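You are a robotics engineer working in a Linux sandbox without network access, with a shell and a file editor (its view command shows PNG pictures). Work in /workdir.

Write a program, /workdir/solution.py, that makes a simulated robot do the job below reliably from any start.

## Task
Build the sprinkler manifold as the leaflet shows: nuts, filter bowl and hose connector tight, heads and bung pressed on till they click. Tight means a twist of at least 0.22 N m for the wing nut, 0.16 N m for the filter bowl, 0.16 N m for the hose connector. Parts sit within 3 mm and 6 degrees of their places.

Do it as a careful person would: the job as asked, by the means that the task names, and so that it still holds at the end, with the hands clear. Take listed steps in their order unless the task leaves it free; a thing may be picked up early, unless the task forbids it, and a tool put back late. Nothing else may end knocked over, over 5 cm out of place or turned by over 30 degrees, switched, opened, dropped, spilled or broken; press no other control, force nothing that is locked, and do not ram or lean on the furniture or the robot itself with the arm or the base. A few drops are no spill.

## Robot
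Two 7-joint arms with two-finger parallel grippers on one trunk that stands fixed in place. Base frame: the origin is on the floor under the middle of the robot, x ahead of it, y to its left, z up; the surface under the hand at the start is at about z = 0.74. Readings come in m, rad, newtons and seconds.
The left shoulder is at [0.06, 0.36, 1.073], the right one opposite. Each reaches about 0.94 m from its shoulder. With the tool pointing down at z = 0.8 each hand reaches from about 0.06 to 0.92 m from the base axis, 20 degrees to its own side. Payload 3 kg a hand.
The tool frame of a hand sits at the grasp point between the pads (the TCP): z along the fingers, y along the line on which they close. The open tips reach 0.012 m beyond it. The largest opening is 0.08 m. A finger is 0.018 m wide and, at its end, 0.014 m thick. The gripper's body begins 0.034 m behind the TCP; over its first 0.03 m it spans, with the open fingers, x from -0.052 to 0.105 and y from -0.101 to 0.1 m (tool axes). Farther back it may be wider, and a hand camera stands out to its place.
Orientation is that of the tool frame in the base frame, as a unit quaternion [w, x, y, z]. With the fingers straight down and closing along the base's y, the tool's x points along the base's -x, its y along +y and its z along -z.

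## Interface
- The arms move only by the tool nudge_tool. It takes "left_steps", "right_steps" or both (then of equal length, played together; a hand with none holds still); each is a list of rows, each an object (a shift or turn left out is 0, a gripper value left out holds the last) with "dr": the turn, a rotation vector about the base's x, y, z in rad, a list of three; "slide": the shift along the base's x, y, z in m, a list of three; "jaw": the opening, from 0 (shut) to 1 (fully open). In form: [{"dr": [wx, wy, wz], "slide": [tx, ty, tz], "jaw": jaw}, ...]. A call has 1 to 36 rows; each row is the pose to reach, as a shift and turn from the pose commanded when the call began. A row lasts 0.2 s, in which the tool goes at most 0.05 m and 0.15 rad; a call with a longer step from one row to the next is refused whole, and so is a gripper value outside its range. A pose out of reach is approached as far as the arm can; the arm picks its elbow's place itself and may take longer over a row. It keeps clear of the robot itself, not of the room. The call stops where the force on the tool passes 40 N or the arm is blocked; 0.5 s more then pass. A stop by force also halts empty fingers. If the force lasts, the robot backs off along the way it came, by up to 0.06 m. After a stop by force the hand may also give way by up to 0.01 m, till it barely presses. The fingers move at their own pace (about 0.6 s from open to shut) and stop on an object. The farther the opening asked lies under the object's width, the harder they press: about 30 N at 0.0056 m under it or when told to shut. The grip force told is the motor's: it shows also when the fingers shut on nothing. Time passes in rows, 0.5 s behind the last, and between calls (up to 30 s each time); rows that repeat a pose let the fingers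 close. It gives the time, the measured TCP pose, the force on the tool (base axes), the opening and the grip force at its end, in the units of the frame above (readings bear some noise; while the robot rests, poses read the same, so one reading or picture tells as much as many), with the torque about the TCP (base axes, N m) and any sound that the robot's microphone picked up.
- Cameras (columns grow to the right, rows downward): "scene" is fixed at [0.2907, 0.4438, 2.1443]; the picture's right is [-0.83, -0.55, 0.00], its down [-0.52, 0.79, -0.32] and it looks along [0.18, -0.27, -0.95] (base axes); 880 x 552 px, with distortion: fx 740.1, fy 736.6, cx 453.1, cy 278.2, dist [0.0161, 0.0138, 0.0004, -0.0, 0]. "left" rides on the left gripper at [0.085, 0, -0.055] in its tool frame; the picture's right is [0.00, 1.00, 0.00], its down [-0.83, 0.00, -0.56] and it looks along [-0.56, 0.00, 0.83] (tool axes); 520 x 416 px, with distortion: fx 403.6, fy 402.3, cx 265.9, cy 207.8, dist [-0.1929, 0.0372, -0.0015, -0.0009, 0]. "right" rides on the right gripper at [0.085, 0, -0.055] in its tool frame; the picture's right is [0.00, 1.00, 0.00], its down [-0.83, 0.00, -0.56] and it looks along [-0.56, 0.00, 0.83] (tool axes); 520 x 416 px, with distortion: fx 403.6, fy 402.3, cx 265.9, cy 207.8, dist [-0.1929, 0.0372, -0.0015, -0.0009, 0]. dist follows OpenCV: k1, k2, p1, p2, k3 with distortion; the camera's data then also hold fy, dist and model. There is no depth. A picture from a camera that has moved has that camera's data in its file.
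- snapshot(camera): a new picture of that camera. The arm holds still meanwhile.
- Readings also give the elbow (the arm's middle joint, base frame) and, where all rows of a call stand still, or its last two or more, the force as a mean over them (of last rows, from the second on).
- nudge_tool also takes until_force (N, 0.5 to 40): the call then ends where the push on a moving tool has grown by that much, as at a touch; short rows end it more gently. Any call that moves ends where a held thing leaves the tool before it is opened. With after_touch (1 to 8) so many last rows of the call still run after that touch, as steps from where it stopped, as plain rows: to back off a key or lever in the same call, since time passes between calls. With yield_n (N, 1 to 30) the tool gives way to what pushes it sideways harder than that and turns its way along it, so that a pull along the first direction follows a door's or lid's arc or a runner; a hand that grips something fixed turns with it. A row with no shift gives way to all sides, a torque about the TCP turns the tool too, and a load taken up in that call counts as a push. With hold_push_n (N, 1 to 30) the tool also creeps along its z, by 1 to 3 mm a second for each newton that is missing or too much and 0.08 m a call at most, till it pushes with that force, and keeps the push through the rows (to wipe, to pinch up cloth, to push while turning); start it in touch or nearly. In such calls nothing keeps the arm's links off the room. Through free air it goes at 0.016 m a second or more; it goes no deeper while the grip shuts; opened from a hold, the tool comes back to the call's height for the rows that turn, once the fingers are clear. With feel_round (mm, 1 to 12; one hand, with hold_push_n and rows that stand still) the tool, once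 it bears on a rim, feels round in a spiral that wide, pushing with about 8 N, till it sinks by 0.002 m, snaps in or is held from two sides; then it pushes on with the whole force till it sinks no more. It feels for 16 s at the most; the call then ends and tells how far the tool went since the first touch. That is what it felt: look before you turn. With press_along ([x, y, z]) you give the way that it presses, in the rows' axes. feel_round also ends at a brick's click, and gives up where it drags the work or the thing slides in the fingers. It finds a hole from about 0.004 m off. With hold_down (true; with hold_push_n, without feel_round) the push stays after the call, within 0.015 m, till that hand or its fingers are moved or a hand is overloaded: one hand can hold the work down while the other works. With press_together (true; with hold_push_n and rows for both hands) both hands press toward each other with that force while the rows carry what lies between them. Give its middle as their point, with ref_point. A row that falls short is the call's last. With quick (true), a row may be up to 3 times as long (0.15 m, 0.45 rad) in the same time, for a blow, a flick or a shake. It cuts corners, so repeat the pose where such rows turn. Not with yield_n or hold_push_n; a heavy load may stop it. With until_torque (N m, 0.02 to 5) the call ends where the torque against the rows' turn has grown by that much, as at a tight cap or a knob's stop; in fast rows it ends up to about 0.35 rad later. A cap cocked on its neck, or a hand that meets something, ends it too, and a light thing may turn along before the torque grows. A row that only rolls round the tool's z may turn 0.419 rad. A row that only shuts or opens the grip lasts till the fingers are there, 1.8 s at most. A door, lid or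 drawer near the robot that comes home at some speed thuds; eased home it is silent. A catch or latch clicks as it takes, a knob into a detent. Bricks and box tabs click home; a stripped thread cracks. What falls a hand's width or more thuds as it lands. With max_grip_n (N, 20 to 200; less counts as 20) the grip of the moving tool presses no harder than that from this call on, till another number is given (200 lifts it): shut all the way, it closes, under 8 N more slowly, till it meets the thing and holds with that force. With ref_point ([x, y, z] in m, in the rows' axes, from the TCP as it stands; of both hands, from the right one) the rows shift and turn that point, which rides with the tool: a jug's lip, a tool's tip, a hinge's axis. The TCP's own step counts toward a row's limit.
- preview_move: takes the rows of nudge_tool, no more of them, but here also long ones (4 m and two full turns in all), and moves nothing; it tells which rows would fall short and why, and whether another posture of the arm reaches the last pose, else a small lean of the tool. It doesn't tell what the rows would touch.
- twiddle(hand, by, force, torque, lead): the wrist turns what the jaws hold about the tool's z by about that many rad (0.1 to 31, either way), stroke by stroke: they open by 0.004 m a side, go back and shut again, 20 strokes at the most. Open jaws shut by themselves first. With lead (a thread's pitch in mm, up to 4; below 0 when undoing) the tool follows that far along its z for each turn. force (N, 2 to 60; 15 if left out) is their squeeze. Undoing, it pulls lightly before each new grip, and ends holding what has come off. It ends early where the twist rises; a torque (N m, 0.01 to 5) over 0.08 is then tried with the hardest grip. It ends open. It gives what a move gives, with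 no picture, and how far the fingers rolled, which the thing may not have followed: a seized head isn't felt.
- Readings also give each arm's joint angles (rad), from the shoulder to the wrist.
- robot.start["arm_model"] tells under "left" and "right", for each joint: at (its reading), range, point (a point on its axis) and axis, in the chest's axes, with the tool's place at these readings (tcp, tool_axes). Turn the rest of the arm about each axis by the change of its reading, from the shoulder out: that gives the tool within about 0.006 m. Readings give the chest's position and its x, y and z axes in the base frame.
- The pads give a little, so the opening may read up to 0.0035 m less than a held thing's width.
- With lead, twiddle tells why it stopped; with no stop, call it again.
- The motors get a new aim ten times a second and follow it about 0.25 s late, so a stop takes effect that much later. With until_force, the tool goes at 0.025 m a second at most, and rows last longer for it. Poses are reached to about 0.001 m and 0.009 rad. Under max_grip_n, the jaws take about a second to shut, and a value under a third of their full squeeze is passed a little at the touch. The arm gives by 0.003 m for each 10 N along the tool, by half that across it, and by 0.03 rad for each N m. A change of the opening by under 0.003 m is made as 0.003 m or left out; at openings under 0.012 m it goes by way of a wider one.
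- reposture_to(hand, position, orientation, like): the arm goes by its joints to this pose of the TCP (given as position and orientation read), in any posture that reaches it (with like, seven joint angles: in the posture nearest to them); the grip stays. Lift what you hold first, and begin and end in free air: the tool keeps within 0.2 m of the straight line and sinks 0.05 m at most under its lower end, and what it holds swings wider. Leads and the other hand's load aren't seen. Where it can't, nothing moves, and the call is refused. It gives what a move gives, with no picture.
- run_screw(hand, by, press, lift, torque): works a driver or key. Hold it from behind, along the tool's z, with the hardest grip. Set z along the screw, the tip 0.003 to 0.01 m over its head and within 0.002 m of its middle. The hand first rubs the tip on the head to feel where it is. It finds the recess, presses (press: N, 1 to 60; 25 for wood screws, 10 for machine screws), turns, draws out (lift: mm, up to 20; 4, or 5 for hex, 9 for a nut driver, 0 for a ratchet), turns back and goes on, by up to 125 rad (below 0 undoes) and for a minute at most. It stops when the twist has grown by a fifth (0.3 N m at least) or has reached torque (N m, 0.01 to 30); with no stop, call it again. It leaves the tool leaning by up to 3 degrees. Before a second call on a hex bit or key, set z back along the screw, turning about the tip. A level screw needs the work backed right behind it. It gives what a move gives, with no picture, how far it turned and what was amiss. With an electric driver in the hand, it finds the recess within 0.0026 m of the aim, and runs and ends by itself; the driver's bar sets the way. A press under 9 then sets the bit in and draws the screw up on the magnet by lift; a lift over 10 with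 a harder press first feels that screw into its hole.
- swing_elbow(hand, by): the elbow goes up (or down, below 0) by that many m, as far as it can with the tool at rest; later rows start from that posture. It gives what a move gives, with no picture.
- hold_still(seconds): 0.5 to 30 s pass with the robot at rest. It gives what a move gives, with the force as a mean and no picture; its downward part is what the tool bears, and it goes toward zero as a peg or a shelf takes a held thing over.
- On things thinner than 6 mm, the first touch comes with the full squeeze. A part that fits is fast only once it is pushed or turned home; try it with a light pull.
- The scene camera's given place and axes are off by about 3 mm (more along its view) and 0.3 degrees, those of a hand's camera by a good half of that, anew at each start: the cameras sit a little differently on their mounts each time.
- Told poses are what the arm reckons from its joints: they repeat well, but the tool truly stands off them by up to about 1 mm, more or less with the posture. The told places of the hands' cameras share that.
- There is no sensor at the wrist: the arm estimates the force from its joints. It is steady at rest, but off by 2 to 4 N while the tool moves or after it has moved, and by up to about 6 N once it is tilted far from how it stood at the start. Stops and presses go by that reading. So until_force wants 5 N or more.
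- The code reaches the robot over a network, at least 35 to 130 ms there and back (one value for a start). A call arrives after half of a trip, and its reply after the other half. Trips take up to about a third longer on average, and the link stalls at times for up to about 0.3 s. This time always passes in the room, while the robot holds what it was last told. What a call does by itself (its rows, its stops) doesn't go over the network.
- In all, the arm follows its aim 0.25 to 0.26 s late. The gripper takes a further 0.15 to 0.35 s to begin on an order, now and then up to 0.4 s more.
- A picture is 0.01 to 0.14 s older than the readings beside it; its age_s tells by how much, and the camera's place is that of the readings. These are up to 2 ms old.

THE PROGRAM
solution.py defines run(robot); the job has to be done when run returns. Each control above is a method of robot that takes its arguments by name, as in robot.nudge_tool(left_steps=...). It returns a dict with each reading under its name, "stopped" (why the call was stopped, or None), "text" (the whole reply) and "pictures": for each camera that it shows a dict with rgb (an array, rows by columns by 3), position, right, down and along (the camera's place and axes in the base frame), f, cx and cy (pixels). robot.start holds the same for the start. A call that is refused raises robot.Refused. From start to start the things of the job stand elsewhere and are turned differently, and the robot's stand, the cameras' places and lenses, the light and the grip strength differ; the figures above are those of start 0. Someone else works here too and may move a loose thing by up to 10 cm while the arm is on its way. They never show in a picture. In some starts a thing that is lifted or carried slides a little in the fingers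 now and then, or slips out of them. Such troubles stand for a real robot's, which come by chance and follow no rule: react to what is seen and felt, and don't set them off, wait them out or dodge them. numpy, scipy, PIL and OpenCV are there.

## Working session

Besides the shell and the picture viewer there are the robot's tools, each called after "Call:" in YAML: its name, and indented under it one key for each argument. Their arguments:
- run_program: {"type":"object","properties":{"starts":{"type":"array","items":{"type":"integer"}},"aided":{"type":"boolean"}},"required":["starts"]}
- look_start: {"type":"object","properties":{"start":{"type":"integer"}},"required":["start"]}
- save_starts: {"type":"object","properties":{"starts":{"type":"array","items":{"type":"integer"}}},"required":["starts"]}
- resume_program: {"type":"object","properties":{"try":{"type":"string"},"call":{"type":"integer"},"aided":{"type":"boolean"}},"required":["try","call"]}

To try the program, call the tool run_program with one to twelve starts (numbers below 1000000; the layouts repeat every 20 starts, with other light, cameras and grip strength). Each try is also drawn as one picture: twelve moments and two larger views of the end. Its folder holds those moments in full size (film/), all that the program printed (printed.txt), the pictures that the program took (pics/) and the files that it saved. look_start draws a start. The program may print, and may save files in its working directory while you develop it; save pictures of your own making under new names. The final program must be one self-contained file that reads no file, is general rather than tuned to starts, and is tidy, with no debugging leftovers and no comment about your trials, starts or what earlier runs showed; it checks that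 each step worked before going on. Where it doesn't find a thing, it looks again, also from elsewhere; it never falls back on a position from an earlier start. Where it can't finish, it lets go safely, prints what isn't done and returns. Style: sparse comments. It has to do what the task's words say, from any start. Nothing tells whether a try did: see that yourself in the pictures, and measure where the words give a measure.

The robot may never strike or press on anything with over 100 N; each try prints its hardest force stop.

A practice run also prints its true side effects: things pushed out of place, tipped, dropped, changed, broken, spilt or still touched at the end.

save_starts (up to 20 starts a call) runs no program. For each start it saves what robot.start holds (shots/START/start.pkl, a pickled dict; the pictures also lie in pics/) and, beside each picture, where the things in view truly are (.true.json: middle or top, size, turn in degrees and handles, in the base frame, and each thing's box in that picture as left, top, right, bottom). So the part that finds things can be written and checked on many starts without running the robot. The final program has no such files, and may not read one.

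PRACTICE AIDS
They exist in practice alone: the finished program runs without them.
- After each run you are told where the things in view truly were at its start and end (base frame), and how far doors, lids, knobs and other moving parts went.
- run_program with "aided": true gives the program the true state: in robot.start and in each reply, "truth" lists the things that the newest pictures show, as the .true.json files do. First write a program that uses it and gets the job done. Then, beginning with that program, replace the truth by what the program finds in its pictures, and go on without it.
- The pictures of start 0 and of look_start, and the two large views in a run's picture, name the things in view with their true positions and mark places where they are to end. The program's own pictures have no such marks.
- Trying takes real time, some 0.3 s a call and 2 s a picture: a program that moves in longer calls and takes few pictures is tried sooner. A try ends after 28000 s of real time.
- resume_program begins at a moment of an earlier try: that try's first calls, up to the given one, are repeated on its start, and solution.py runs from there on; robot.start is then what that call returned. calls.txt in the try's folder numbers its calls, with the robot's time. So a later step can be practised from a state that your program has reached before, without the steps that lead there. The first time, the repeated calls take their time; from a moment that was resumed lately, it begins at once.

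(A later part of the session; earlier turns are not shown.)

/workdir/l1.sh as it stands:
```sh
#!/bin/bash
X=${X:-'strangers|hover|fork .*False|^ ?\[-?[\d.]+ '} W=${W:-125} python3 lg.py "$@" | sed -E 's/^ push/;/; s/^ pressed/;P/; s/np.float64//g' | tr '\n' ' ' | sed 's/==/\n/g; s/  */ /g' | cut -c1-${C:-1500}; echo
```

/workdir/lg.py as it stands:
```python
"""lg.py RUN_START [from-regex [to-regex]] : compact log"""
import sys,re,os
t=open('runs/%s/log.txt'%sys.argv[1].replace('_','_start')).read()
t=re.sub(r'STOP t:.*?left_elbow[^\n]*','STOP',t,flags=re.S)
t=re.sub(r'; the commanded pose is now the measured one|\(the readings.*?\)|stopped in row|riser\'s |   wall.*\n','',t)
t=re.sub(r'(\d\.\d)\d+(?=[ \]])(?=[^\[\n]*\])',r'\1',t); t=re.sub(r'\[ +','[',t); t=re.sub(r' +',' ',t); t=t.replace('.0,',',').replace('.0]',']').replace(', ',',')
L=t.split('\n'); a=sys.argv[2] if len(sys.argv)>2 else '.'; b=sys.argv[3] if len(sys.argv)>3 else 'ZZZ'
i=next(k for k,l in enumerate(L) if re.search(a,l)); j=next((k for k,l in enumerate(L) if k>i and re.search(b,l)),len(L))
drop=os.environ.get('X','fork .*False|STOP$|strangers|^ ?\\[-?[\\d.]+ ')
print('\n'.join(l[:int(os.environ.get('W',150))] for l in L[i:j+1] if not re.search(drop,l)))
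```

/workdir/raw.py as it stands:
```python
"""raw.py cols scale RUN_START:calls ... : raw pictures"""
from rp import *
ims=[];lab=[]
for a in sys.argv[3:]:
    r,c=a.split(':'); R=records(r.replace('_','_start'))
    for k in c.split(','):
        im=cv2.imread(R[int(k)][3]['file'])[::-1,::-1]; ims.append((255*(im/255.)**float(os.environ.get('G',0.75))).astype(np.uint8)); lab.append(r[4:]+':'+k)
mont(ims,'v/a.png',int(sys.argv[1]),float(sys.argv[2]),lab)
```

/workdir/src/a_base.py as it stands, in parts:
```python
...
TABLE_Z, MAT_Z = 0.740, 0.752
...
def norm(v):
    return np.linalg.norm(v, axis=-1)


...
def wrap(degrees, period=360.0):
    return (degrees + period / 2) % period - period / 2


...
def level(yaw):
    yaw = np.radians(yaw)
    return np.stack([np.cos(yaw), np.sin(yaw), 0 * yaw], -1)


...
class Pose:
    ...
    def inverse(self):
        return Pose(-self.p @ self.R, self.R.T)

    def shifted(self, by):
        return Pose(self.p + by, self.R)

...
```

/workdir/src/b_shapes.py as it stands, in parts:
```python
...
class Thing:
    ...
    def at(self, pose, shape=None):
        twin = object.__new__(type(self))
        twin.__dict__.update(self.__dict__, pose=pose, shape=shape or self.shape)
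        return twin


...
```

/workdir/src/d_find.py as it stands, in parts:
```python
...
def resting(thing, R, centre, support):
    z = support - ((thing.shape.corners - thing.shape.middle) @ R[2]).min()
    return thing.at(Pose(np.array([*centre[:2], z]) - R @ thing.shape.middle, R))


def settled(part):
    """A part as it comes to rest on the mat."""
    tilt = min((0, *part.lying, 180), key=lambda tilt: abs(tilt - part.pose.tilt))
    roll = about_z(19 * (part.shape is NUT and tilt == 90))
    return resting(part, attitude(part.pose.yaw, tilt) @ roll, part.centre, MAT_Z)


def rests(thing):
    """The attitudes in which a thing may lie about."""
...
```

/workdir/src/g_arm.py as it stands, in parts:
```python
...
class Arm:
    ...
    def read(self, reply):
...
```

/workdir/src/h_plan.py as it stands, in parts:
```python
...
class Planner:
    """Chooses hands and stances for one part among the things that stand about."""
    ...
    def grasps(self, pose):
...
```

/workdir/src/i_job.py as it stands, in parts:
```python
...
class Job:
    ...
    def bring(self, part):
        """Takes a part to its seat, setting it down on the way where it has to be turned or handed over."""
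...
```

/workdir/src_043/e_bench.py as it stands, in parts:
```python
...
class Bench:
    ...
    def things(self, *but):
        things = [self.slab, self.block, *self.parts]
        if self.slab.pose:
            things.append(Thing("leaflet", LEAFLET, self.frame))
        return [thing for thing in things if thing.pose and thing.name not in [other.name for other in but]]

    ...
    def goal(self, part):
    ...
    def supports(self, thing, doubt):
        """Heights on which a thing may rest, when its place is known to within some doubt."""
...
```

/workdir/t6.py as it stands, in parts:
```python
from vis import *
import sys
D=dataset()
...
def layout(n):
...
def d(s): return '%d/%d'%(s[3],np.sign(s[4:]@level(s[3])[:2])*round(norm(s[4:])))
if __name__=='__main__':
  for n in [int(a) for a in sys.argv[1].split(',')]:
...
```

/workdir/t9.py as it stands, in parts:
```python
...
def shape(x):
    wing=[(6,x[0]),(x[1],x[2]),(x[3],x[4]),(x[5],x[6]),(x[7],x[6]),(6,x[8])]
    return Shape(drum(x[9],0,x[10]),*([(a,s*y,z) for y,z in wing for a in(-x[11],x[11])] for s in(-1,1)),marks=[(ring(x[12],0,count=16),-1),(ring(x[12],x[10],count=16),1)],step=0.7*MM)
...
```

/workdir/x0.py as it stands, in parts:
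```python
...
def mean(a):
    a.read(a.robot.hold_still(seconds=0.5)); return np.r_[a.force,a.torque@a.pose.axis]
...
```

Call:
run_program:
  starts: [133,134,135,136,137,138,139,140,141,142]

```text
start 133: the program ran to its end; ended at 1786 s after 810 calls; force stops 0; side effects: none; picture: runs/045_start133/film.png
truly, at the start (base frame, m): manifold pipe middle [0.616, 0.134, 0.775], turned -87.0 degrees; rubber grommet middle [0.672, -0.364, 0.763], turned -151.0 degrees; long riser middle [0.807, -0.196, 0.818], turned -85.0 degrees; rubber grommet middle [0.699, -0.227, 0.763], turned 72.0 degrees; short riser middle [0.793, -0.099, 0.792], turned -79.0 degrees; rubber grommet middle [0.703, -0.292, 0.763], turned 2.0 degrees; medium riser middle [0.801, -0.136, 0.808], turned -85.0 degrees; filter screen middle [0.625, 0.477, 0.779], turned 155.0 degrees; wing nut middle [0.755, 0.292, 0.759], turned -172.0 degrees; wing nut middle [0.578, 0.454, 0.759], turned -5.0 degrees; red sprinkler head middle [0.654, -0.103, 0.765], turned -178.0 degrees; green sprinkler head middle [0.624, -0.274, 0.765], turned -167.0 degrees; blue sprinkler head middle [0.728, -0.123, 0.765], turned -67.0 degrees; filter bowl middle [0.705, 0.386, 0.773], turned -5.0 degrees; hose connector middle [0.68, 0.319, 0.768], turned 5.0 degrees; flushing bung middle [0.745, 0.464, 0.765], turned 100.0 degrees
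truly, at the end (base frame, m): manifold pipe middle [0.732, 0.092, 0.8], turned -84.0 degrees; rubber grommet middle [0.742, 0.114, 0.821], turned 129.0 degrees; long riser middle [0.742, 0.114, 0.874], turned -70.0 degrees; rubber grommet middle [0.753, 0.004, 0.821], turned 110.0 degrees; short riser middle [0.749, 0.06, 0.854], turned -15.0 degrees; rubber grommet middle [0.748, 0.06, 0.821], turned -83.0 degrees; medium riser middle [0.753, 0.004, 0.864], turned -101.0 degrees; wing nut middle [0.703, 0.137, 0.792], turned -100.0 degrees; wing nut middle [0.712, 0.045, 0.792], turned -16.0 degrees; red sprinkler head middle [0.742, 0.114, 0.938], turned 148.0 degrees; green sprinkler head middle [0.749, 0.06, 0.898], turned 58.0 degrees; blue sprinkler head middle [0.753, 0.004, 0.918], turned -68.0 degrees; filter bowl middle [0.736, 0.174, 0.845], turned 62.0 degrees; hose connector middle [0.73, 0.231, 0.833], turned 60.0 degrees; flushing bung middle [0.758, -0.045, 0.822], turned 161.0 degrees

start 134: the program ran to its end; ended at 1189 s after 518 calls; force stops 0; side effects: none; picture: runs/045_start134/film.png
truly, at the start (base frame, m): manifold pipe middle [0.653, 0.045, 0.775], turned 87.0 degrees; rubber grommet middle [0.602, -0.326, 0.763], turned 68.0 degrees; long riser middle [0.831, -0.252, 0.818], turned -91.0 degrees; rubber grommet middle [0.658, -0.321, 0.763], turned -89.0 degrees; short riser middle [0.88, -0.381, 0.792], turned 113.0 degrees; rubber grommet middle [0.658, -0.378, 0.763], turned -60.0 degrees; medium riser middle [0.833, -0.192, 0.808], turned -91.0 degrees; filter screen middle [0.621, 0.34, 0.779], turned -46.0 degrees; wing nut middle [0.655, 0.426, 0.759], turned -3.0 degrees; wing nut middle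 [0.697, 0.249, 0.759], turned -79.0 degrees; red sprinkler head middle [0.688, -0.263, 0.765], turned 86.0 degrees; green sprinkler head middle [0.676, -0.193, 0.765], turned -70.0 degrees; blue sprinkler head middle [0.607, -0.163, 0.765], turned 168.0 degrees; filter bowl middle [0.65, 0.267, 0.773], turned 179.0 degrees; hose connector middle [0.813, 0.293, 0.768], turned 168.0 degrees; flushing bung middle [0.878, 0.408, 0.765], turned -51.0 degrees
truly, at the end (base frame, m): manifold pipe middle [0.79, 0.043, 0.8], turned -91.0 degrees; rubber grommet middle [0.602, -0.326, 0.763], turned 68.0 degrees; long riser middle [0.831, -0.252, 0.818], turned -91.0 degrees; rubber grommet middle [0.658, -0.321, 0.763], turned -89.0 degrees; short riser middle [0.88, -0.381, 0.792], turned 113.0 degrees; rubber grommet middle [0.658, -0.378, 0.763], turned -60.0 degrees; medium riser middle [0.833, -0.192, 0.808], turned -91.0 degrees; filter screen middle [0.803, 0.123, 0.84], turned -76.0 degrees; wing nut middle [0.766, -0.002, 0.792], turned -113.0 degrees; wing nut middle [0.768, 0.09, 0.792], turned 65.0 degrees; red sprinkler head middle [0.688, -0.263, 0.765], turned 86.0 degrees; filter bowl middle [0.876, 0.277, 0.774], turned 165.0 degrees; hose connector middle [0.814, 0.298, 0.768], turned 78.0 degrees; flushing bung middle [0.878, 0.408, 0.765], turned -51.0 degrees
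the left wing nut is not in the grip (0.0 mm)
the left wing nut is not where it was
the left wing nut slipped out of the hand
the filter bowl slipped out of the hand
there is no room to handle the filter bowl
there is no room to handle the filter bowl
there is no room to handle the filter bowl
there is no room to handle the filter bowl
there is no room to handle the filter bowl
there is no room to handle the filter bowl
there is no room to handle the filter bowl
Not done: filter bowl, bung, hose connector, short riser's grommet, medium riser's grommet, long riser's grommet, short riser, medium riser, long riser, green head, blue head, red head

start 135: the program ran to its end; ended at 1849 s after 811 calls; force stops 0; side effects: none; picture: runs/045_start135/film.png
truly, at the start (base frame, m): manifold pipe middle [0.649, 0.114, 0.775], turned -90.0 degrees; rubber grommet middle [0.769, -0.312, 0.763], turned -70.0 degrees; long riser middle [0.83, -0.181, 0.818], turned -90.0 degrees; rubber grommet middle [0.617, -0.309, 0.763], turned -91.0 degrees; short riser middle [0.598, -0.163, 0.792], turned 93.0 degrees; rubber grommet middle [0.843, -0.298, 0.763], turned 22.0 degrees; medium riser middle [0.83, -0.121, 0.808], turned -90.0 degrees; filter screen middle [0.722, 0.489, 0.779], turned -109.0 degrees; wing nut middle [0.718, 0.141, 0.759], turned -97.0 degrees; wing nut middle [0.649, 0.465, 0.759], turned -55.0 degrees; red sprinkler head middle [0.919, -0.275, 0.765], turned -13.0 degrees; green sprinkler head middle [0.779, -0.086, 0.765], turned 92.0 degrees; blue sprinkler head middle [0.607, -0.261, 0.765], turned 79.0 degrees; filter bowl middle [0.782, 0.481, 0.773], turned 19.0 degrees; hose connector middle [0.793, 0.355, 0.768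], turned -41.0 degrees; flushing bung middle [0.668, 0.521, 0.765], turned 147.0 degrees
truly, at the end (base frame, m): manifold pipe middle [0.784, 0.112, 0.8], turned -90.0 degrees; rubber grommet middle [0.797, 0.133, 0.821], turned -108.0 degrees; long riser middle [0.797, 0.134, 0.874], turned -15.0 degrees; rubber grommet middle [0.796, 0.023, 0.821], turned -145.0 degrees; short riser middle [0.796, 0.078, 0.854], turned 121.0 degrees; rubber grommet middle [0.796, 0.078, 0.821], turned 100.0 degrees; medium riser middle [0.796, 0.024, 0.864], turned -121.0 degrees; wing nut middle [0.76, 0.16, 0.792], turned 66.0 degrees; wing nut middle [0.76, 0.068, 0.792], turned -132.0 degrees; red sprinkler head middle [0.797, 0.135, 0.938], turned -14.0 degrees; green sprinkler head middle [0.796, 0.078, 0.898], turned 17.0 degrees; blue sprinkler head middle [0.796, 0.024, 0.918], turned 94.0 degrees; filter bowl middle [0.797, 0.193, 0.845], turned 28.0 degrees; flushing bung middle [0.796, -0.027, 0.822], turned -138.0 degrees
the fingers did not find the right wing nut's wings
the filter bowl is not where it was

start 136: the program ran to its end; ended at 1723 s after 759 calls; force stops 0; side effects: none; picture: runs/045_start136/film.png
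truly, at the start (base frame, m): manifold pipe middle [0.521, 0.153, 0.775], turned -86.0 degrees; rubber grommet middle [0.614, -0.057, 0.763], turned -81.0 degrees; long riser middle [0.721, -0.129, 0.818], turned -86.0 degrees; rubber grommet middle [0.68, -0.285, 0.763], turned 81.0 degrees; short riser middle [0.514, -0.129, 0.792], turned 146.0 degrees; rubber grommet middle [0.502, -0.183, 0.763], turned 54.0 degrees; medium riser middle [0.718, -0.069, 0.808], turned -86.0 degrees; filter screen middle [0.724, 0.535, 0.779], turned -73.0 degrees; wing nut middle [0.675, 0.583, 0.759], turned 37.0 degrees; wing nut middle [0.591, 0.402, 0.759], turned 150.0 degrees; red sprinkler head middle [0.635, -0.234, 0.765], turned -139.0 degrees; green sprinkler head middle [0.759, -0.261, 0.765], turned 171.0 degrees; blue sprinkler head middle [0.799, -0.211, 0.765], turned -137.0 degrees; filter bowl middle [0.471, 0.512, 0.773], turned -44.0 degrees; hose connector middle [0.669, 0.386, 0.768], turned 138.0 degrees; flushing bung middle [0.512, 0.413, 0.765], turned -100.0 degrees
truly, at the end (base frame, m): manifold pipe middle [0.655, 0.16, 0.8], turned -86.0 degrees; rubber grommet middle [0.674, 0.072, 0.821], turned -123.0 degrees; long riser middle [0.667, 0.182, 0.874], turned 1.0 degrees; rubber grommet middle [0.667, 0.183, 0.821], turned 2.0 degrees; short riser middle [0.67, 0.127, 0.854], turned 75.0 degrees; rubber grommet middle [0.67, 0.128, 0.821], turned 85.0 degrees; medium riser middle [0.674, 0.072, 0.864], turned -103.0 degrees; wing nut middle [0.634, 0.115, 0.792], turned 64.0 degrees; wing nut middle [0.628, 0.207, 0.792], turned 76.0 degrees; red sprinkler head middle [0.667, 0.182, 0.938], turned 100.0 degrees; green sprinkler head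 middle [0.67, 0.127, 0.898], turned -159.0 degrees; blue sprinkler head middle [0.674, 0.072, 0.918], turned -122.0 degrees; filter bowl middle [0.662, 0.242, 0.845], turned -14.0 degrees; hose connector middle [0.658, 0.3, 0.833], turned -28.0 degrees; flushing bung middle [0.677, 0.023, 0.822], turned -130.0 degrees
the short riser does not sit right in the hand
the left arm was stopped: it fell short

start 137: the program ran to its end; ended at 1206 s after 519 calls; force stops 0; side effects: none; picture: runs/045_start137/film.png
truly, at the start (base frame, m): manifold pipe middle [0.671, -0.072, 0.775], turned -95.0 degrees; rubber grommet middle [0.7, -0.281, 0.763], turned -119.0 degrees; long riser middle [0.825, -0.382, 0.818], turned -95.0 degrees; rubber grommet middle [0.753, -0.357, 0.763], turned 178.0 degrees; short riser middle [0.863, -0.498, 0.792], turned -27.0 degrees; rubber grommet middle [0.647, -0.357, 0.763], turned -116.0 degrees; medium riser middle [0.831, -0.322, 0.808], turned -95.0 degrees; filter screen middle [0.811, 0.12, 0.779], turned 47.0 degrees; wing nut middle [0.717, 0.141, 0.759], turned -65.0 degrees; wing nut middle [0.67, 0.157, 0.759], turned 123.0 degrees; red sprinkler head middle [0.623, -0.517, 0.765], turned 22.0 degrees; green sprinkler head middle [0.763, -0.516, 0.765], turned 148.0 degrees; blue sprinkler head middle [0.695, -0.388, 0.765], turned 74.0 degrees; filter bowl middle [0.847, 0.32, 0.773], turned 7.0 degrees; hose connector middle [0.782, 0.334, 0.768], turned -46.0 degrees; flushing bung middle [0.664, 0.246, 0.765], turned 78.0 degrees
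truly, at the end (base frame, m): manifold pipe middle [0.806, -0.084, 0.8], turned -95.0 degrees; rubber grommet middle [0.7, -0.281, 0.763], turned -119.0 degrees; long riser middle [0.825, -0.382, 0.818], turned -95.0 degrees; rubber grommet middle [0.753, -0.357, 0.763], turned 178.0 degrees; short riser middle [0.863, -0.498, 0.792], turned -27.0 degrees; rubber grommet middle [0.647, -0.357, 0.763], turned -116.0 degrees; medium riser middle [0.831, -0.322, 0.808], turned -95.0 degrees; wing nut middle [0.778, -0.127, 0.792], turned -116.0 degrees; wing nut middle [0.787, -0.036, 0.792], turned -118.0 degrees; red sprinkler head middle [0.623, -0.517, 0.765], turned 22.0 degrees; green sprinkler head middle [0.763, -0.516, 0.765], turned 148.0 degrees; blue sprinkler head middle [0.695, -0.388, 0.765], turned 74.0 degrees; filter bowl middle [0.826, -0.004, 0.845], turned 122.0 degrees; hose connector middle [0.741, -0.055, 0.767], turned -53.0 degrees; flushing bung middle [0.806, -0.224, 0.822], turned 108.0 degrees
the hose connector slipped out of the hand
there is no room to handle the hose connector
there is no room to handle the hose connector
there is no room to handle the hose connector
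there is no room to handle the hose connector
there is no room to handle the hose connector
there is no room to handle the hose connector
there is no room to handle the hose connector
Not done: hose connector, short riser's grommet, medium riser's grommet, long riser's grommet, short riser, medium riser, long riser, green head, blue head, red head

start 138: the program ran to its end; ended at 1940 s after 871 calls; force stops 0; side effects: none; picture: runs/045_start138/film.png
truly, at the start (base frame, m): manifold pipe middle [0.574, 0.127, 0.775], turned 96.0 degrees; rubber grommet middle [0.685, -0.122, 0.763], turned -17.0 degrees; long riser middle [0.767, -0.186, 0.818], turned -88.0 degrees; rubber grommet middle [0.618, -0.154, 0.763], turned -137.0 degrees; short riser middle [0.778, -0.285, 0.792], turned -100.0 degrees; rubber grommet middle [0.549, -0.194, 0.763], turned 171.0 degrees; medium riser middle [0.765, -0.126, 0.808], turned -88.0 degrees; filter screen middle [0.72, 0.423, 0.779], turned -114.0 degrees; wing nut middle [0.706, 0.337, 0.759], turned -98.0 degrees; wing nut middle [0.548, 0.352, 0.759], turned -178.0 degrees; red sprinkler head middle [0.803, -0.329, 0.765], turned 42.0 degrees; green sprinkler head middle [0.841, -0.263, 0.765], turned 85.0 degrees; blue sprinkler head middle [0.571, -0.335, 0.765], turned -93.0 degrees; filter bowl middle [0.582, 0.443, 0.773], turned 14.0 degrees; hose connector middle [0.716, 0.491, 0.768], turned -168.0 degrees; flushing bung middle [0.798, 0.507, 0.765], turned 62.0 degrees
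truly, at the end (base frame, m): manifold pipe middle [0.709, 0.106, 0.8], turned -88.0 degrees; rubber grommet middle [0.721, 0.127, 0.821], turned -18.0 degrees; long riser middle [0.721, 0.127, 0.874], turned -15.0 degrees; rubber grommet middle [0.723, 0.072, 0.821], turned -123.0 degrees; short riser middle [0.723, 0.072, 0.854], turned -43.0 degrees; rubber grommet middle [0.725, 0.018, 0.821], turned 160.0 degrees; medium riser middle [0.725, 0.018, 0.864], turned -106.0 degrees; wing nut middle [0.687, 0.061, 0.792], turned 51.0 degrees; wing nut middle [0.683, 0.153, 0.792], turned -99.0 degrees; red sprinkler head middle [0.721, 0.127, 0.938], turned -3.0 degrees; green sprinkler head middle [0.723, 0.072, 0.898], turned 115.0 degrees; blue sprinkler head middle [0.725, 0.018, 0.918], turned -139.0 degrees; filter bowl middle [0.718, 0.187, 0.845], turned 1.0 degrees; hose connector middle [0.716, 0.245, 0.833], turned 172.0 degrees; flushing bung middle [0.727, -0.032, 0.822], turned 17.0 degrees
the right wing nut slipped out of the hand
the fingers did not find the right wing nut's wings
the hose connector slipped out of the hand
the hose connector slipped out of the hand

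start 139: the program ran to its end; ended at 1814 s after 780 calls; force stops 1, the hardest at 43 N; side effects: none; picture: runs/045_start139/film.png
truly, at the start (base frame, m): manifold pipe middle [0.519, 0.035, 0.775], turned -89.0 degrees; rubber grommet middle [0.556, -0.373, 0.763], turned -95.0 degrees; long riser middle [0.708, -0.255, 0.818], turned -89.0 degrees; rubber grommet middle [0.643, -0.329, 0.763], turned -172.0 degrees; short riser middle [0.645, -0.244, 0.792], turned -155.0 degrees; rubber grommet middle [0.554, -0.17, 0.763], turned -151.0 degrees; medium riser middle [0.707, -0.195, 0.808], turned -89.0 degrees; filter screen middle [0.482, 0.365, 0.779], turned -28.0 degrees; wing nut middle [0.733, 0.44, 0.759], turned 17.0 degrees; wing nut middle [0.493, 0.3, 0.759], turned 164.0 degrees; red sprinkler head middle [0.735, -0.384, 0.765], turned -174.0 degrees; green sprinkler head middle [0.504, -0.347, 0.765], turned 74.0 degrees; blue sprinkler head middle [0.495, -0.186, 0.765], turned 176.0 degrees; filter bowl middle [0.622, 0.327, 0.773], turned -143.0 degrees; hose connector middle [0.62, 0.421, 0.768], turned 86.0 degrees; flushing bung middle [0.525, 0.246, 0.765], turned 5.0 degrees
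truly, at the end (base frame, m): manifold pipe middle [0.654, 0.037, 0.8], turned -88.0 degrees; rubber grommet middle [0.666, 0.059, 0.821], turned -143.0 degrees; long riser middle [0.666, 0.058, 0.874], turned -75.0 degrees; rubber grommet middle [0.669, -0.052, 0.821], turned -114.0 degrees; short riser middle [0.668, 0.003, 0.854], turned -157.0 degrees; rubber grommet middle [0.667, 0.003, 0.821], turned -142.0 degrees; medium riser middle [0.669, -0.051, 0.864], turned -105.0 degrees; wing nut middle [0.628, 0.084, 0.792], turned -104.0 degrees; wing nut middle [0.631, -0.008, 0.792], turned -113.0 degrees; red sprinkler head middle [0.666, 0.058, 0.938], turned -141.0 degrees; green sprinkler head middle [0.668, 0.003, 0.898], turned 134.0 degrees; blue sprinkler head middle [0.669, -0.051, 0.918], turned -169.0 degrees; filter bowl middle [0.664, 0.118, 0.845], turned 58.0 degrees; hose connector middle [0.662, 0.176, 0.833], turned -179.0 degrees; flushing bung middle [0.67, -0.102, 0.822], turned -24.0 degrees
the right wing nut slipped out of the hand
the right wing nut is not in the grip (13.3 mm)

start 140: the program ran to its end; ended at 1797 s after 758 calls; force stops 0; side effects: none; picture: runs/045_start140/film.png
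truly, at the start (base frame, m): manifold pipe middle [0.53, 0.013, 0.775], turned -96.0 degrees; rubber grommet middle [0.487, -0.171, 0.763], turned 161.0 degrees; long riser middle [0.679, -0.299, 0.818], turned -96.0 degrees; rubber grommet middle [0.53, -0.241, 0.763], turned -159.0 degrees; short riser middle [0.745, -0.403, 0.762], turned 50.0 degrees; rubber grommet middle [0.451, -0.335, 0.763], turned -150.0 degrees; medium riser middle [0.686, -0.24, 0.808], turned -96.0 degrees; filter screen middle [0.518, 0.237, 0.779], turned 4.0 degrees; wing nut middle [0.564, 0.304, 0.759], turned -125.0 degrees; wing nut middle [0.555, 0.368, 0.759], turned -53.0 degrees; red sprinkler head middle [0.598, -0.25, 0.765], turned -165.0 degrees; green sprinkler head middle [0.541, -0.177, 0.765], turned 154.0 degrees; blue sprinkler head middle [0.584, -0.091, 0.765], turned -14.0 degrees; filter bowl middle [0.687, 0.37, 0.773], turned -179.0 degrees; hose connector middle [0.754, 0.351, 0.768], turned 78.0 degrees; flushing bung middle [0.842, 0.353, 0.765], turned 54.0 degrees
truly, at the end (base frame, m): manifold pipe middle [0.664, -0.001, 0.8], turned -96.0 degrees; rubber grommet middle [0.673, -0.037, 0.821], turned 159.0 degrees; long riser middle [0.679, 0.019, 0.874], turned -68.0 degrees; rubber grommet middle [0.679, 0.019, 0.821], turned 141.0 degrees; short riser middle [0.673, -0.037, 0.854], turned 45.0 degrees; rubber grommet middle [0.667, -0.091, 0.821], turned -166.0 degrees; medium riser middle [0.667, -0.091, 0.864], turned -109.0 degrees; wing nut middle [0.635, -0.044, 0.792], turned 55.0 degrees; wing nut middle [0.646, 0.047, 0.792], turned -122.0 degrees; red sprinkler head middle [0.679, 0.019, 0.938], turned -149.0 degrees; green sprinkler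 head middle [0.673, -0.037, 0.898], turned 168.0 degrees; blue sprinkler head middle [0.667, -0.091, 0.918], turned -29.0 degrees; filter bowl middle [0.685, 0.078, 0.845], turned 55.0 degrees; hose connector middle [0.692, 0.135, 0.833], turned 15.0 degrees; flushing bung middle [0.661, -0.141, 0.822], turned 9.0 degrees
the short riser's grommet is not where it was

start 141: the program ran to its end; ended at 1709 s after 757 calls; force stops 0; side effects: none; picture: runs/045_start141/film.png
truly, at the start (base frame, m): manifold pipe middle [0.636, 0.055, 0.775], turned -95.0 degrees; rubber grommet middle [0.635, -0.311, 0.763], turned 27.0 degrees; long riser middle [0.794, -0.252, 0.818], turned -95.0 degrees; rubber grommet middle [0.721, -0.339, 0.763], turned 71.0 degrees; short riser middle [0.653, -0.361, 0.792], turned -56.0 degrees; rubber grommet middle [0.589, -0.358, 0.763], turned -22.0 degrees; medium riser middle [0.798, -0.193, 0.808], turned -95.0 degrees; filter screen middle [0.698, 0.373, 0.779], turned -52.0 degrees; wing nut middle [0.708, 0.322, 0.759], turned 70.0 degrees; wing nut middle [0.852, 0.427, 0.759], turned 63.0 degrees; red sprinkler head middle [0.571, -0.157, 0.765], turned 77.0 degrees; green sprinkler head middle [0.571, -0.235, 0.765], turned 148.0 degrees; blue sprinkler head middle [0.569, -0.294, 0.765], turned 141.0 degrees; filter bowl middle [0.811, 0.358, 0.773], turned -37.0 degrees; hose connector middle [0.788, 0.299, 0.768], turned -2.0 degrees; flushing bung middle [0.634, 0.248, 0.765], turned 3.0 degrees
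truly, at the end (base frame, m): manifold pipe middle [0.77, 0.044, 0.8], turned -94.0 degrees; rubber grommet middle [0.78, 0.01, 0.821], turned -37.0 degrees; long riser middle [0.784, 0.064, 0.874], turned -137.0 degrees; rubber grommet middle [0.776, -0.045, 0.821], turned 113.0 degrees; short riser middle [0.78, 0.01, 0.854], turned -164.0 degrees; rubber grommet middle [0.785, 0.064, 0.821], turned -132.0 degrees; medium riser middle [0.776, -0.045, 0.864], turned -107.0 degrees; wing nut middle [0.749, 0.093, 0.792], turned -122.0 degrees; wing nut middle [0.742, 0.001, 0.792], turned 61.0 degrees; red sprinkler head middle [0.784, 0.064, 0.938], turned 107.0 degrees; green sprinkler head middle [0.78, 0.01, 0.898], turned 104.0 degrees; blue sprinkler head middle [0.776, -0.045, 0.918], turned -99.0 degrees; filter bowl middle [0.789, 0.124, 0.845], turned -117.0 degrees; hose connector middle [0.793, 0.182, 0.833], turned 72.0 degrees; flushing bung middle [0.772, -0.095, 0.822], turned -117.0 degrees
the fingers did not find the right wing nut's wings

start 142: the program ran to its end; ended at 1745 s after 753 calls; force stops 0; side effects: none; picture: runs/045_start142/film.png
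truly, at the start (base frame, m): manifold pipe middle [0.477, 0.055, 0.775], turned 93.0 degrees; rubber grommet middle [0.561, -0.08, 0.763], turned 93.0 degrees; long riser middle [0.704, -0.174, 0.818], turned -85.0 degrees; rubber grommet middle [0.702, -0.297, 0.763], turned -38.0 degrees; short riser middle [0.653, -0.174, 0.792], turned 69.0 degrees; rubber grommet middle [0.504, -0.322, 0.763], turned -56.0 degrees; medium riser middle [0.699, -0.115, 0.808], turned -85.0 degrees; filter screen middle [0.443, 0.311, 0.779], turned 134.0 degrees; wing nut middle [0.55, 0.091, 0.759], turned -51.0 degrees; wing nut middle [0.551, 0.377, 0.759], turned -63.0 degrees; red sprinkler head middle [0.624, -0.315, 0.765], turned -86.0 degrees; green sprinkler head middle [0.55, -0.272, 0.765], turned 177.0 degrees; blue sprinkler head middle [0.604, -0.123, 0.765], turned -85.0 degrees; filter bowl middle [0.726, 0.503, 0.773], turned 41.0 degrees; hose connector middle [0.621, 0.368, 0.768], turned -128.0 degrees; flushing bung middle [0.535, 0.472, 0.765], turned 100.0 degrees
truly, at the end (base frame, m): manifold pipe middle [0.63, 0.114, 0.8], turned -85.0 degrees; rubber grommet middle [0.645, 0.081, 0.821], turned 85.0 degrees; long riser middle [0.641, 0.137, 0.874], turned -56.0 degrees; rubber grommet middle [0.65, 0.027, 0.821], turned -56.0 degrees; short riser middle [0.645, 0.081, 0.854], turned -96.0 degrees; rubber grommet middle [0.641, 0.136, 0.821], turned 65.0 degrees; medium riser middle [0.65, 0.027, 0.864], turned -101.0 degrees; wing nut middle [0.602, 0.159, 0.792], turned -101.0 degrees; wing nut middle [0.61, 0.067, 0.792], turned -111.0 degrees; red sprinkler head middle [0.641, 0.137, 0.938], turned -40.0 degrees; green sprinkler head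 middle [0.645, 0.081, 0.898], turned -93.0 degrees; blue sprinkler head middle [0.65, 0.027, 0.918], turned -55.0 degrees; filter bowl middle [0.635, 0.196, 0.845], turned 109.0 degrees; hose connector middle [0.629, 0.254, 0.833], turned 114.0 degrees; flushing bung middle [0.655, -0.023, 0.822], turned 55.0 degrees
```

```bash
cd /workdir; X='fork|push|stud|track|hold|hover' C=1100 ./l1.sh 045_134 '== filter bowl' 'END';  X='fork|push|stud|track|hold|hover' C=900 ./l1.sh 045_137 '== hose conn' 'END'; grep -B2 "slipped" runs/04[1-5]_*/log.txt | grep -E "move|slipped" | sed -E 's/runs.(...)_start(...).log.txt./\1_\2/' | cut -c1-90 | paste - - | cut -c1-150
```

```text
 filter bowl call 410 t 920.7 cpu 77 [413][415] inspect filter bowl [(0.83,0,0,[-256,94,32])] move filter bowl left -15/20 -75/20 6.63 True 0 [421] picked 0.82 41.5 [-0.2 -0.0 0.3] !! the filter bowl slipped out of the hand call 422 [426][428][431][433] survey: missing [] weak [] [436][438] inspect filter bowl [(0.75,90,75,[-235,68,21])] strained !! there is no room to handle the filter bowl call 438 [441][443] inspect filter bowl [(0.72,90,75,[-236,68,21])] strangers [[-232.4 39.5 10. ]] [446][448][451][453] survey: missing [] weak [] strained !! there is no room to handle the filter bowl call 453 [456][458] inspect filter bowl [(0.73,90,75,[-236,68,21])] strained !! there is no room to handle the filter bowl call 458 untwist left [-0.3 0.9 0.6 1.2 -0.4 0.9 -0.3] [463][465] inspect filter bowl [(0.73,90,75,[-236,69,21])] strained !! there is no room to handle the filter bowl call 465 untwist left [-0.4 1.0 0.7 1.2 -0.6 0.9 -0.3] [470][472] inspect filter bowl [(0.72,90,75,[-236,68,21])] strangers [[-232.1 39.7 10. ]] untwist left [-0.4 1.0 0.7 1.2 -0.6 0.9 -0.3 ] [476][478][481][483


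 hose connector call 444 t 1048.8 cpu 57 [447][449] inspect hose connector [(0.82,90,-45,[-413,-75,16])] move hose connector left -45/0 -185/0 3.39 False 90 [455] picked 0.71 30.4 [0.2 -0.1 -0.2] set down True -0.05 [462][464] inspect hose connector [(0.81,90,-185,[-120,-128,16])] move hose connector right -5/41 120/-46 3.87 False 3 [471] picked 0.65 30.7 [-0.3 0.2 -0.4] !! the hose connector slipped out of the hand call 472 [476][478][481][483] survey: missing [] weak [] [485][487] inspect hose connector [(0.79,90,-144,[-22,-80,16])] strained !! there is no room to handle the hose connector call 487 [490][492] inspect hose connector [(0.79,90,-144,[-22,-80,16])] strained !! there is no room to handle the hose connector call 492 [495][497] inspect hose connector [(0.79,90,-144,[-22,-80,16])] strained !! there is no room to handle the hose connector call 497 [500][502] inspect hose connec

041_112!! the hose connector slipped out of the hand call 492	042_114!! the left wing nut slipped out of the hand call 58
043_130!! the right wing nut slipped out of the hand call 182	043_130!! the right wing nut slipped out of the hand call 207
045_134!! the left wing nut slipped out of the hand call 106	045_134!! the filter bowl slipped out of the hand call 422
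045_137!! the hose connector slipped out of the hand call 472	045_138!! the right wing nut slipped out of the hand call 196
045_138!! the hose connector slipped out of the hand call 519	045_138!! the hose connector slipped out of the hand call 573
045_139!! the right wing nut slipped out of the hand call 182	
```

```bash
cd /workdir && cat > sl.py <<'EOF'
import re,glob,sys
for f in sorted(glob.glob('runs/%s/log.txt'%sys.argv[1])):
    L=open(f).read().split('\n'); T={int(l.split()[0]):float(l.split()[1]) for l in open(f.replace('log','calls')) if l[0].isdigit()}
    mv=pk=None
    for i,l in enumerate(L):
        if ' move ' in l: mv=l
        if 'picked' in l: pk=l
        if 'slipped' in l:
            c=int(l.split()[-1]); nx=next((k for k in L[i:] if 'inspect' in k),'')
            pr=next((k for k in L[i::-1] if 'inspect' in k),'')
            print(f[5:8],f.split('start')[1][:3],mv[6:],'| open',pk.split()[3],'| t',T[c-1],T[c],'|',re.findall(r'\((.*?)\)',pr)[:1],'->',re.findall(r'\((.*?)\)',nx)[:1])
EOF
python3 sl.py '04[1-5]_*' | tr -d "'" | sed 's/\.0\b//g'; ./py raw.py 3 1 045_134:421,436,438 045_137:471,485,487
```

```text
041 112 hose connector left -196/33 -90/-50 3.83 False 7 | open 30.1 | t 1183.7 1187.9 | [0.78, 90, -16, [-317, -85, 16]] -> [0.79, 90, 24, [-234, -119, 16]]
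042 114 left wing nut left 87/10 -90/-45 3.72 False 35 | open 32.8 | t 147.6 153.7 | [0.71, 90, -92, [-379, -157, 7]] -> [0.67, 0, -242, [-122, -138, 9]]
043 130 right wing nut left -48/0 -185/0 3.26 False 90 | open 32.8 | t 421.4 422.8 | [0.78, 90, -49, [-386, 13, 7]] -> [0.72, 90, -53, [-379, 25, 7]]
043 130 right wing nut left 36/0 -95/0 3.1 False 90 | open 17.8 | t 473.8 478.4 | [0.72, 90, -53, [-379, 25, 7]] -> [0.72, 121, -237, [-130, -106, 6]]
045 134 left wing nut left 11/0 -150/-55 3.31 False 35 | open 32.5 | t 253.4 255.5 | [0.82, 90, -168, [-203, -109, 7]] -> [0.72, 121, -192, [-164, -127, 6]]
045 134 filter bowl left -15/20 -75/20 6.63 True 0 | open 41.5 | t 939.3 941.6 | [0.83, 0, 0, [-256, 94, 32]] -> [0.75, 90, 75, [-235, 68, 21]]
045 137 hose connector right -5/41 120/-46 3.87 False 3 | open 30.7 | t 1110.2 1114.5 | [0.81, 90, -185, [-120, -128, 16]] -> [0.79, 90, -144, [-22, -80, 16]]
045 138 right wing nut right -2/0 150/-55 3.77 False 35 | open 31.4 | t 440.3 445.8 | [0.77, 90, -182, [5, -152, 7]] -> [0.71, 0, 76, [-12, -171, 9]]
045 138 hose connector left -30/0 -45/0 7.92 True 0 | open 15.4 | t 1187.8 1189.8 | [0.75, 0, 0, [-1, -152, 24]] -> [0.79, 112, -117, [-6, -128, 16]]
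045 138 hose connector left -15/0 -45/0 7.61 True 0 | open 15.4 | t 1301.8 1303.8 | [0.77, 0, 0, [-122, -179, 24]] -> [0.76, 0, 0, [-127, -120, 24]]
045 139 right wing nut right 253/0 150/-55 2.71 False 35 | open 32.6 | t 416.1 422.6 | [0.78, 90, 74, [-265, -168, 7]] -> [0.73, 121, -2, [236, -57, 6]]
```

View /workdir/v/a.png

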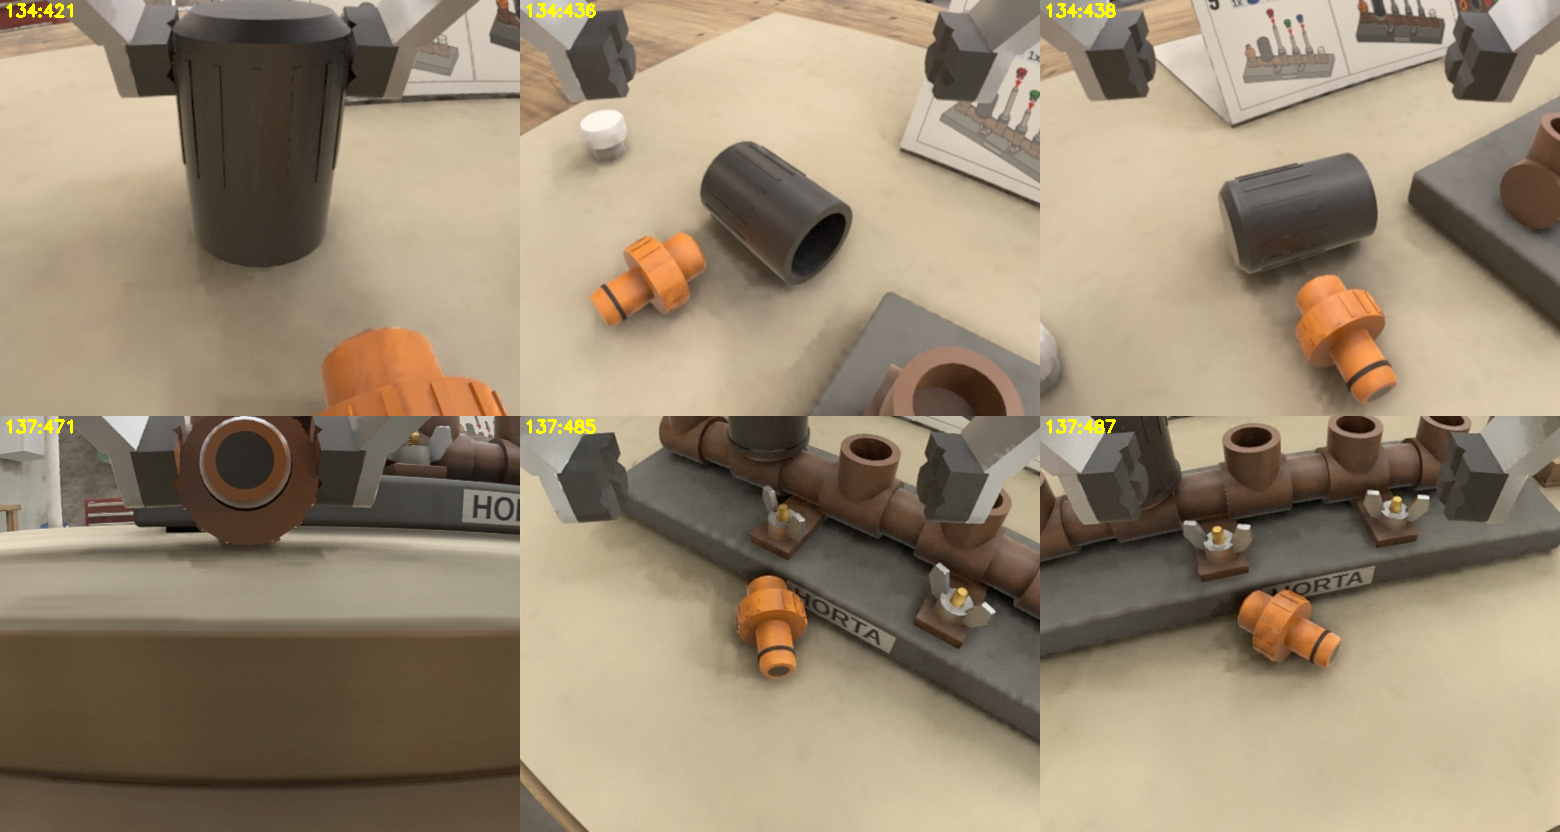

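```bash
cd /workdir && nproc && cat > mc.py <<'EOF'
"""mc.py first last [only-file]: parts dropped at random; dry run of bring"""
from t6 import *
from multiprocessing import Pool
def depth(a,b):
    P=b.pose.inverse()(a.pose(a.shape.skin))
    return max(-(P@e[:,:3].T+e[:,3]).max(1).min() for e in b.shape.planes)
def case(seed):
    r=np.random.default_rng(seed); n=seed%20
    B,A=layout(n)
    k=r.choice(np.arange(1,16),p=np.array([3,3,1,2.5,1,2.5]+[1]*9)/22); p=B.parts[k]
    for q in B.parts[:k]: q.mounted=True; q.pose=B.goal(q)
    if not p.pose: return None
    a,g=p.centre,B.goal(p).p; mid=B.frame([r.uniform(-.2,.05),-.14,0])
    a,b=[(a,g),(a,mid),(mid,g)][r.integers(3) if k in(1,2,4,6) else 0]
    c=a+(b-a)*r.uniform(); Rs=rests(p); tl=np.degrees(np.arccos(Rs[:,2,2].clip(-1,1)))
    w=np.where((tl<1)|(tl>179),0.1/np.maximum(((tl<1)).sum(),1),0.8/((tl>1)&(tl<179)).sum()); R=Rs[r.choice(len(Rs),p=w/w.sum())]
    def put(c): 
        t=resting(p,R,c,MAT_Z); return resting(p,R,c,B.supports(t,0)[0])
    def free(t): return all(norm(o.centre-t.centre)>o.shape.radius+t.shape.radius or depth(t,o)<2e-4 for o in B.things(p)) and -0.195<B.frame.inverse()(t.centre)[1]<0.15
    for i in range(300):
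        t=put(c+r.normal(0,0.004+i*0.0005,3))
        if free(t): break
    way=level(np.array(r.uniform(0,360)))
    for _ in range(int(r.exponential(15))):
        u=t.at(t.pose.shifted(way*0.002))
        if not free(u): break
        v=put(u.centre); t=v if free(v) else t
    p.pose=t.pose
    return B,A,p
def dry(B,A,p):
    J=object.__new__(Job); J.bench,J.arms=B,A; o=[]; cur=[]
    J.inspect=lambda q:None
    def pick(q,m): cur[:]=q,m; o.append(('[%s]'%q.name if q is not p else '')+'%s%s>%s m%.1f z%d'%(m.grasp.arm.side[0],d(m.grasp.stance),d(m.place),m.merit,m.grasp.point[2]*1000)+'E'*int(m.grasp.endwise))
    def set_down(a,pl): q,m=cur; q.pose=settled(q.at(m.landing)).pose
    def shove(q,arm,s,op,by,*k): o.append('SHOVE %s %s %d'%(d(s),np.round(by*1000),op*1000)); q.pose=q.pose.shifted(by)
    J.pick,J.set_down,J.insert,J.shove=pick,set_down,lambda a,b:None,shove
    try: J.bring(p); return True,o
    except Trouble as e: return False,o
def one(seed):
    c=case(seed)
    if not c: return None
    B,A,p=c; t0=time.time()
    s='%d %s t%d y%d %s'%(seed,p.name.replace("riser's ",''),round(p.pose.tilt),wrap(p.pose.yaw-B.frame.yaw),(B.frame.inverse()(p.centre)*1000).round().astype(int).tolist())
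    ng=len(Planner(B,A,p).grasps(p.pose))
    ok,o=dry(B,A,p)
    return seed,ok,s+' g%d '%ng+' '.join(o),time.time()-t0
if __name__=='__main__':
    S=range(int(sys.argv[1]),int(sys.argv[2])) if len(sys.argv)>2 else [int(l.split()[0]) for l in open(sys.argv[1])]
    with Pool(os.cpu_count()) as P: R=[r for r in P.imap_unordered(one,S) if r]
    R.sort(); pickle.dump(R,open('mc.pkl','wb'))
    open('mc_fail.txt','w').write(''.join(r[2]+'\n' for r in R if not r[1]))
    print(len(R),'failed',sum(not r[1] for r in R),'mean s',np.mean([r[3] for r in R]).round(1),'max',max(r[3] for r in R))
EOF
sed -i 's/^import sys$/import sys, os/' t6.py; time timeout 570 ./py mc.py 0 200; cat mc_fail.txt | cut -c1-100
```

```text
2
  strained
  strained
  strained
  strained
  strained
  strained
  strained
  strained
  strained
  strained
  strained
  strained
  strained
  strained
  strained
  strained
  strained
  strained
  strained
  strained
  strained
  strained
  strained
  strained
  strained
  strained
  strained
  strained
  strained
  strained
  strained
  strained
  strained
  strained
  strained
  strained
  strained
  strained
  strained
  strained
  strained
  strained
  strained
  strained
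  strained
  strained
  strained
  strained
  strained
  strained
  strained
198 failed 48 mean s 1.7 max 8.875157833099365
1 hose connector t90 y-175 [-86, -47, 41] g0 
4 blue head t0 y89 [112, 28, 38] g0 
5 medium riser t95 y153 [159, 21, 35] g0 
8 filter bowl t90 y34 [-149, 44, 46] g0 
9 green head t90 y-122 [160, -71, 13] g0 
13 green head t74 y130 [116, -31, 37] g0 
14 long riser t94 y31 [129, -39, 35] g0 
17 long riser t94 y-175 [115, 24, 35] g0 
22 filter bowl t90 y-170 [-111, -45, 46] g0 
31 green head t74 y-30 [82, -30, 37] g0 
33 bung t90 y130 [99, 32, 39] g0 
46 green head t90 y108 [334, -9, 13] g0 
50 medium riser t95 y81 [187, -18, 10] g0 
55 long riser t94 y135 [227, 23, 34] g0 
57 long grommet t73 y-145 [10, -28, 38] g0 
60 filter bowl t90 y20 [-42, 46, 46] g0 
69 hose connector t90 y-32 [-91, -46, 41] g0 
75 right wing nut t121 y-45 [-21, -69, 6] g0 
76 medium riser t95 y-34 [106, 55, 35] g0 
81 bung t71 y95 [128, -30, 39] g0 
84 short riser t97 y29 [84, 43, 35] g0 
88 right wing nut t90 y-161 [30, -70, 7] g0 
91 filter screen t90 y149 [-111, -47, 37] g0 
106 red head t74 y-42 [159, -70, 12] g0 
110 blue head t74 y6 [196, 7, 12] g0 
114 short riser t97 y-29 [287, 84, 10] g0 
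115 long grommet t90 y-75 [183, 30, 14] g0 
116 right wing nut t90 y-94 [26, -35, 32] g0 
117 green head t74 y-130 [191, -14, 12] g0 
119 red head t180 y89 [81, 55, 38] g2 
122 long riser t94 y115 [205, 8, 10] g0 
124 medium riser t95 y-16 [100, 31, 35] g0 
126 left wing nut t180 y123 [-34, -44, 34] g0 
129 filter bowl t90 y-17 [-71, -88, 21] g0 
132 right wing nut t121 y149 [2, -25, 31] g0 
137 long riser t94 y-70 [165, 17, 35] g0 
138 hose connector t112 y-47 [-47, -85, 16] g0 
146 medium riser t95 y-177 [135, 30, 35] g0 
147 red head t74 y44 [73, -78, 12] g0 
159 medium riser t95 y149 [159, 21, 35] g0 
162 left wing nut t0 y85 [-13, -22, 34] g0 
165 bung t71 y33 [1, 33, 39] g0 
170 medium riser t95 y81 [210, -40, 10] g0 
174 blue head t74 y-89 [83, -31, 37] g0 
176 green head t90 y-34 [48, 31, 38] g0 
181 medium riser t95 y-70 [165, 9, 35] g0 
196 green head t90 y10 [161, 33, 38] g0 
198 medium riser t95 y-92 [211, 39, 34] g0 
real	2m51.150s
user	5m31.627s
sys	0m5.842s
```

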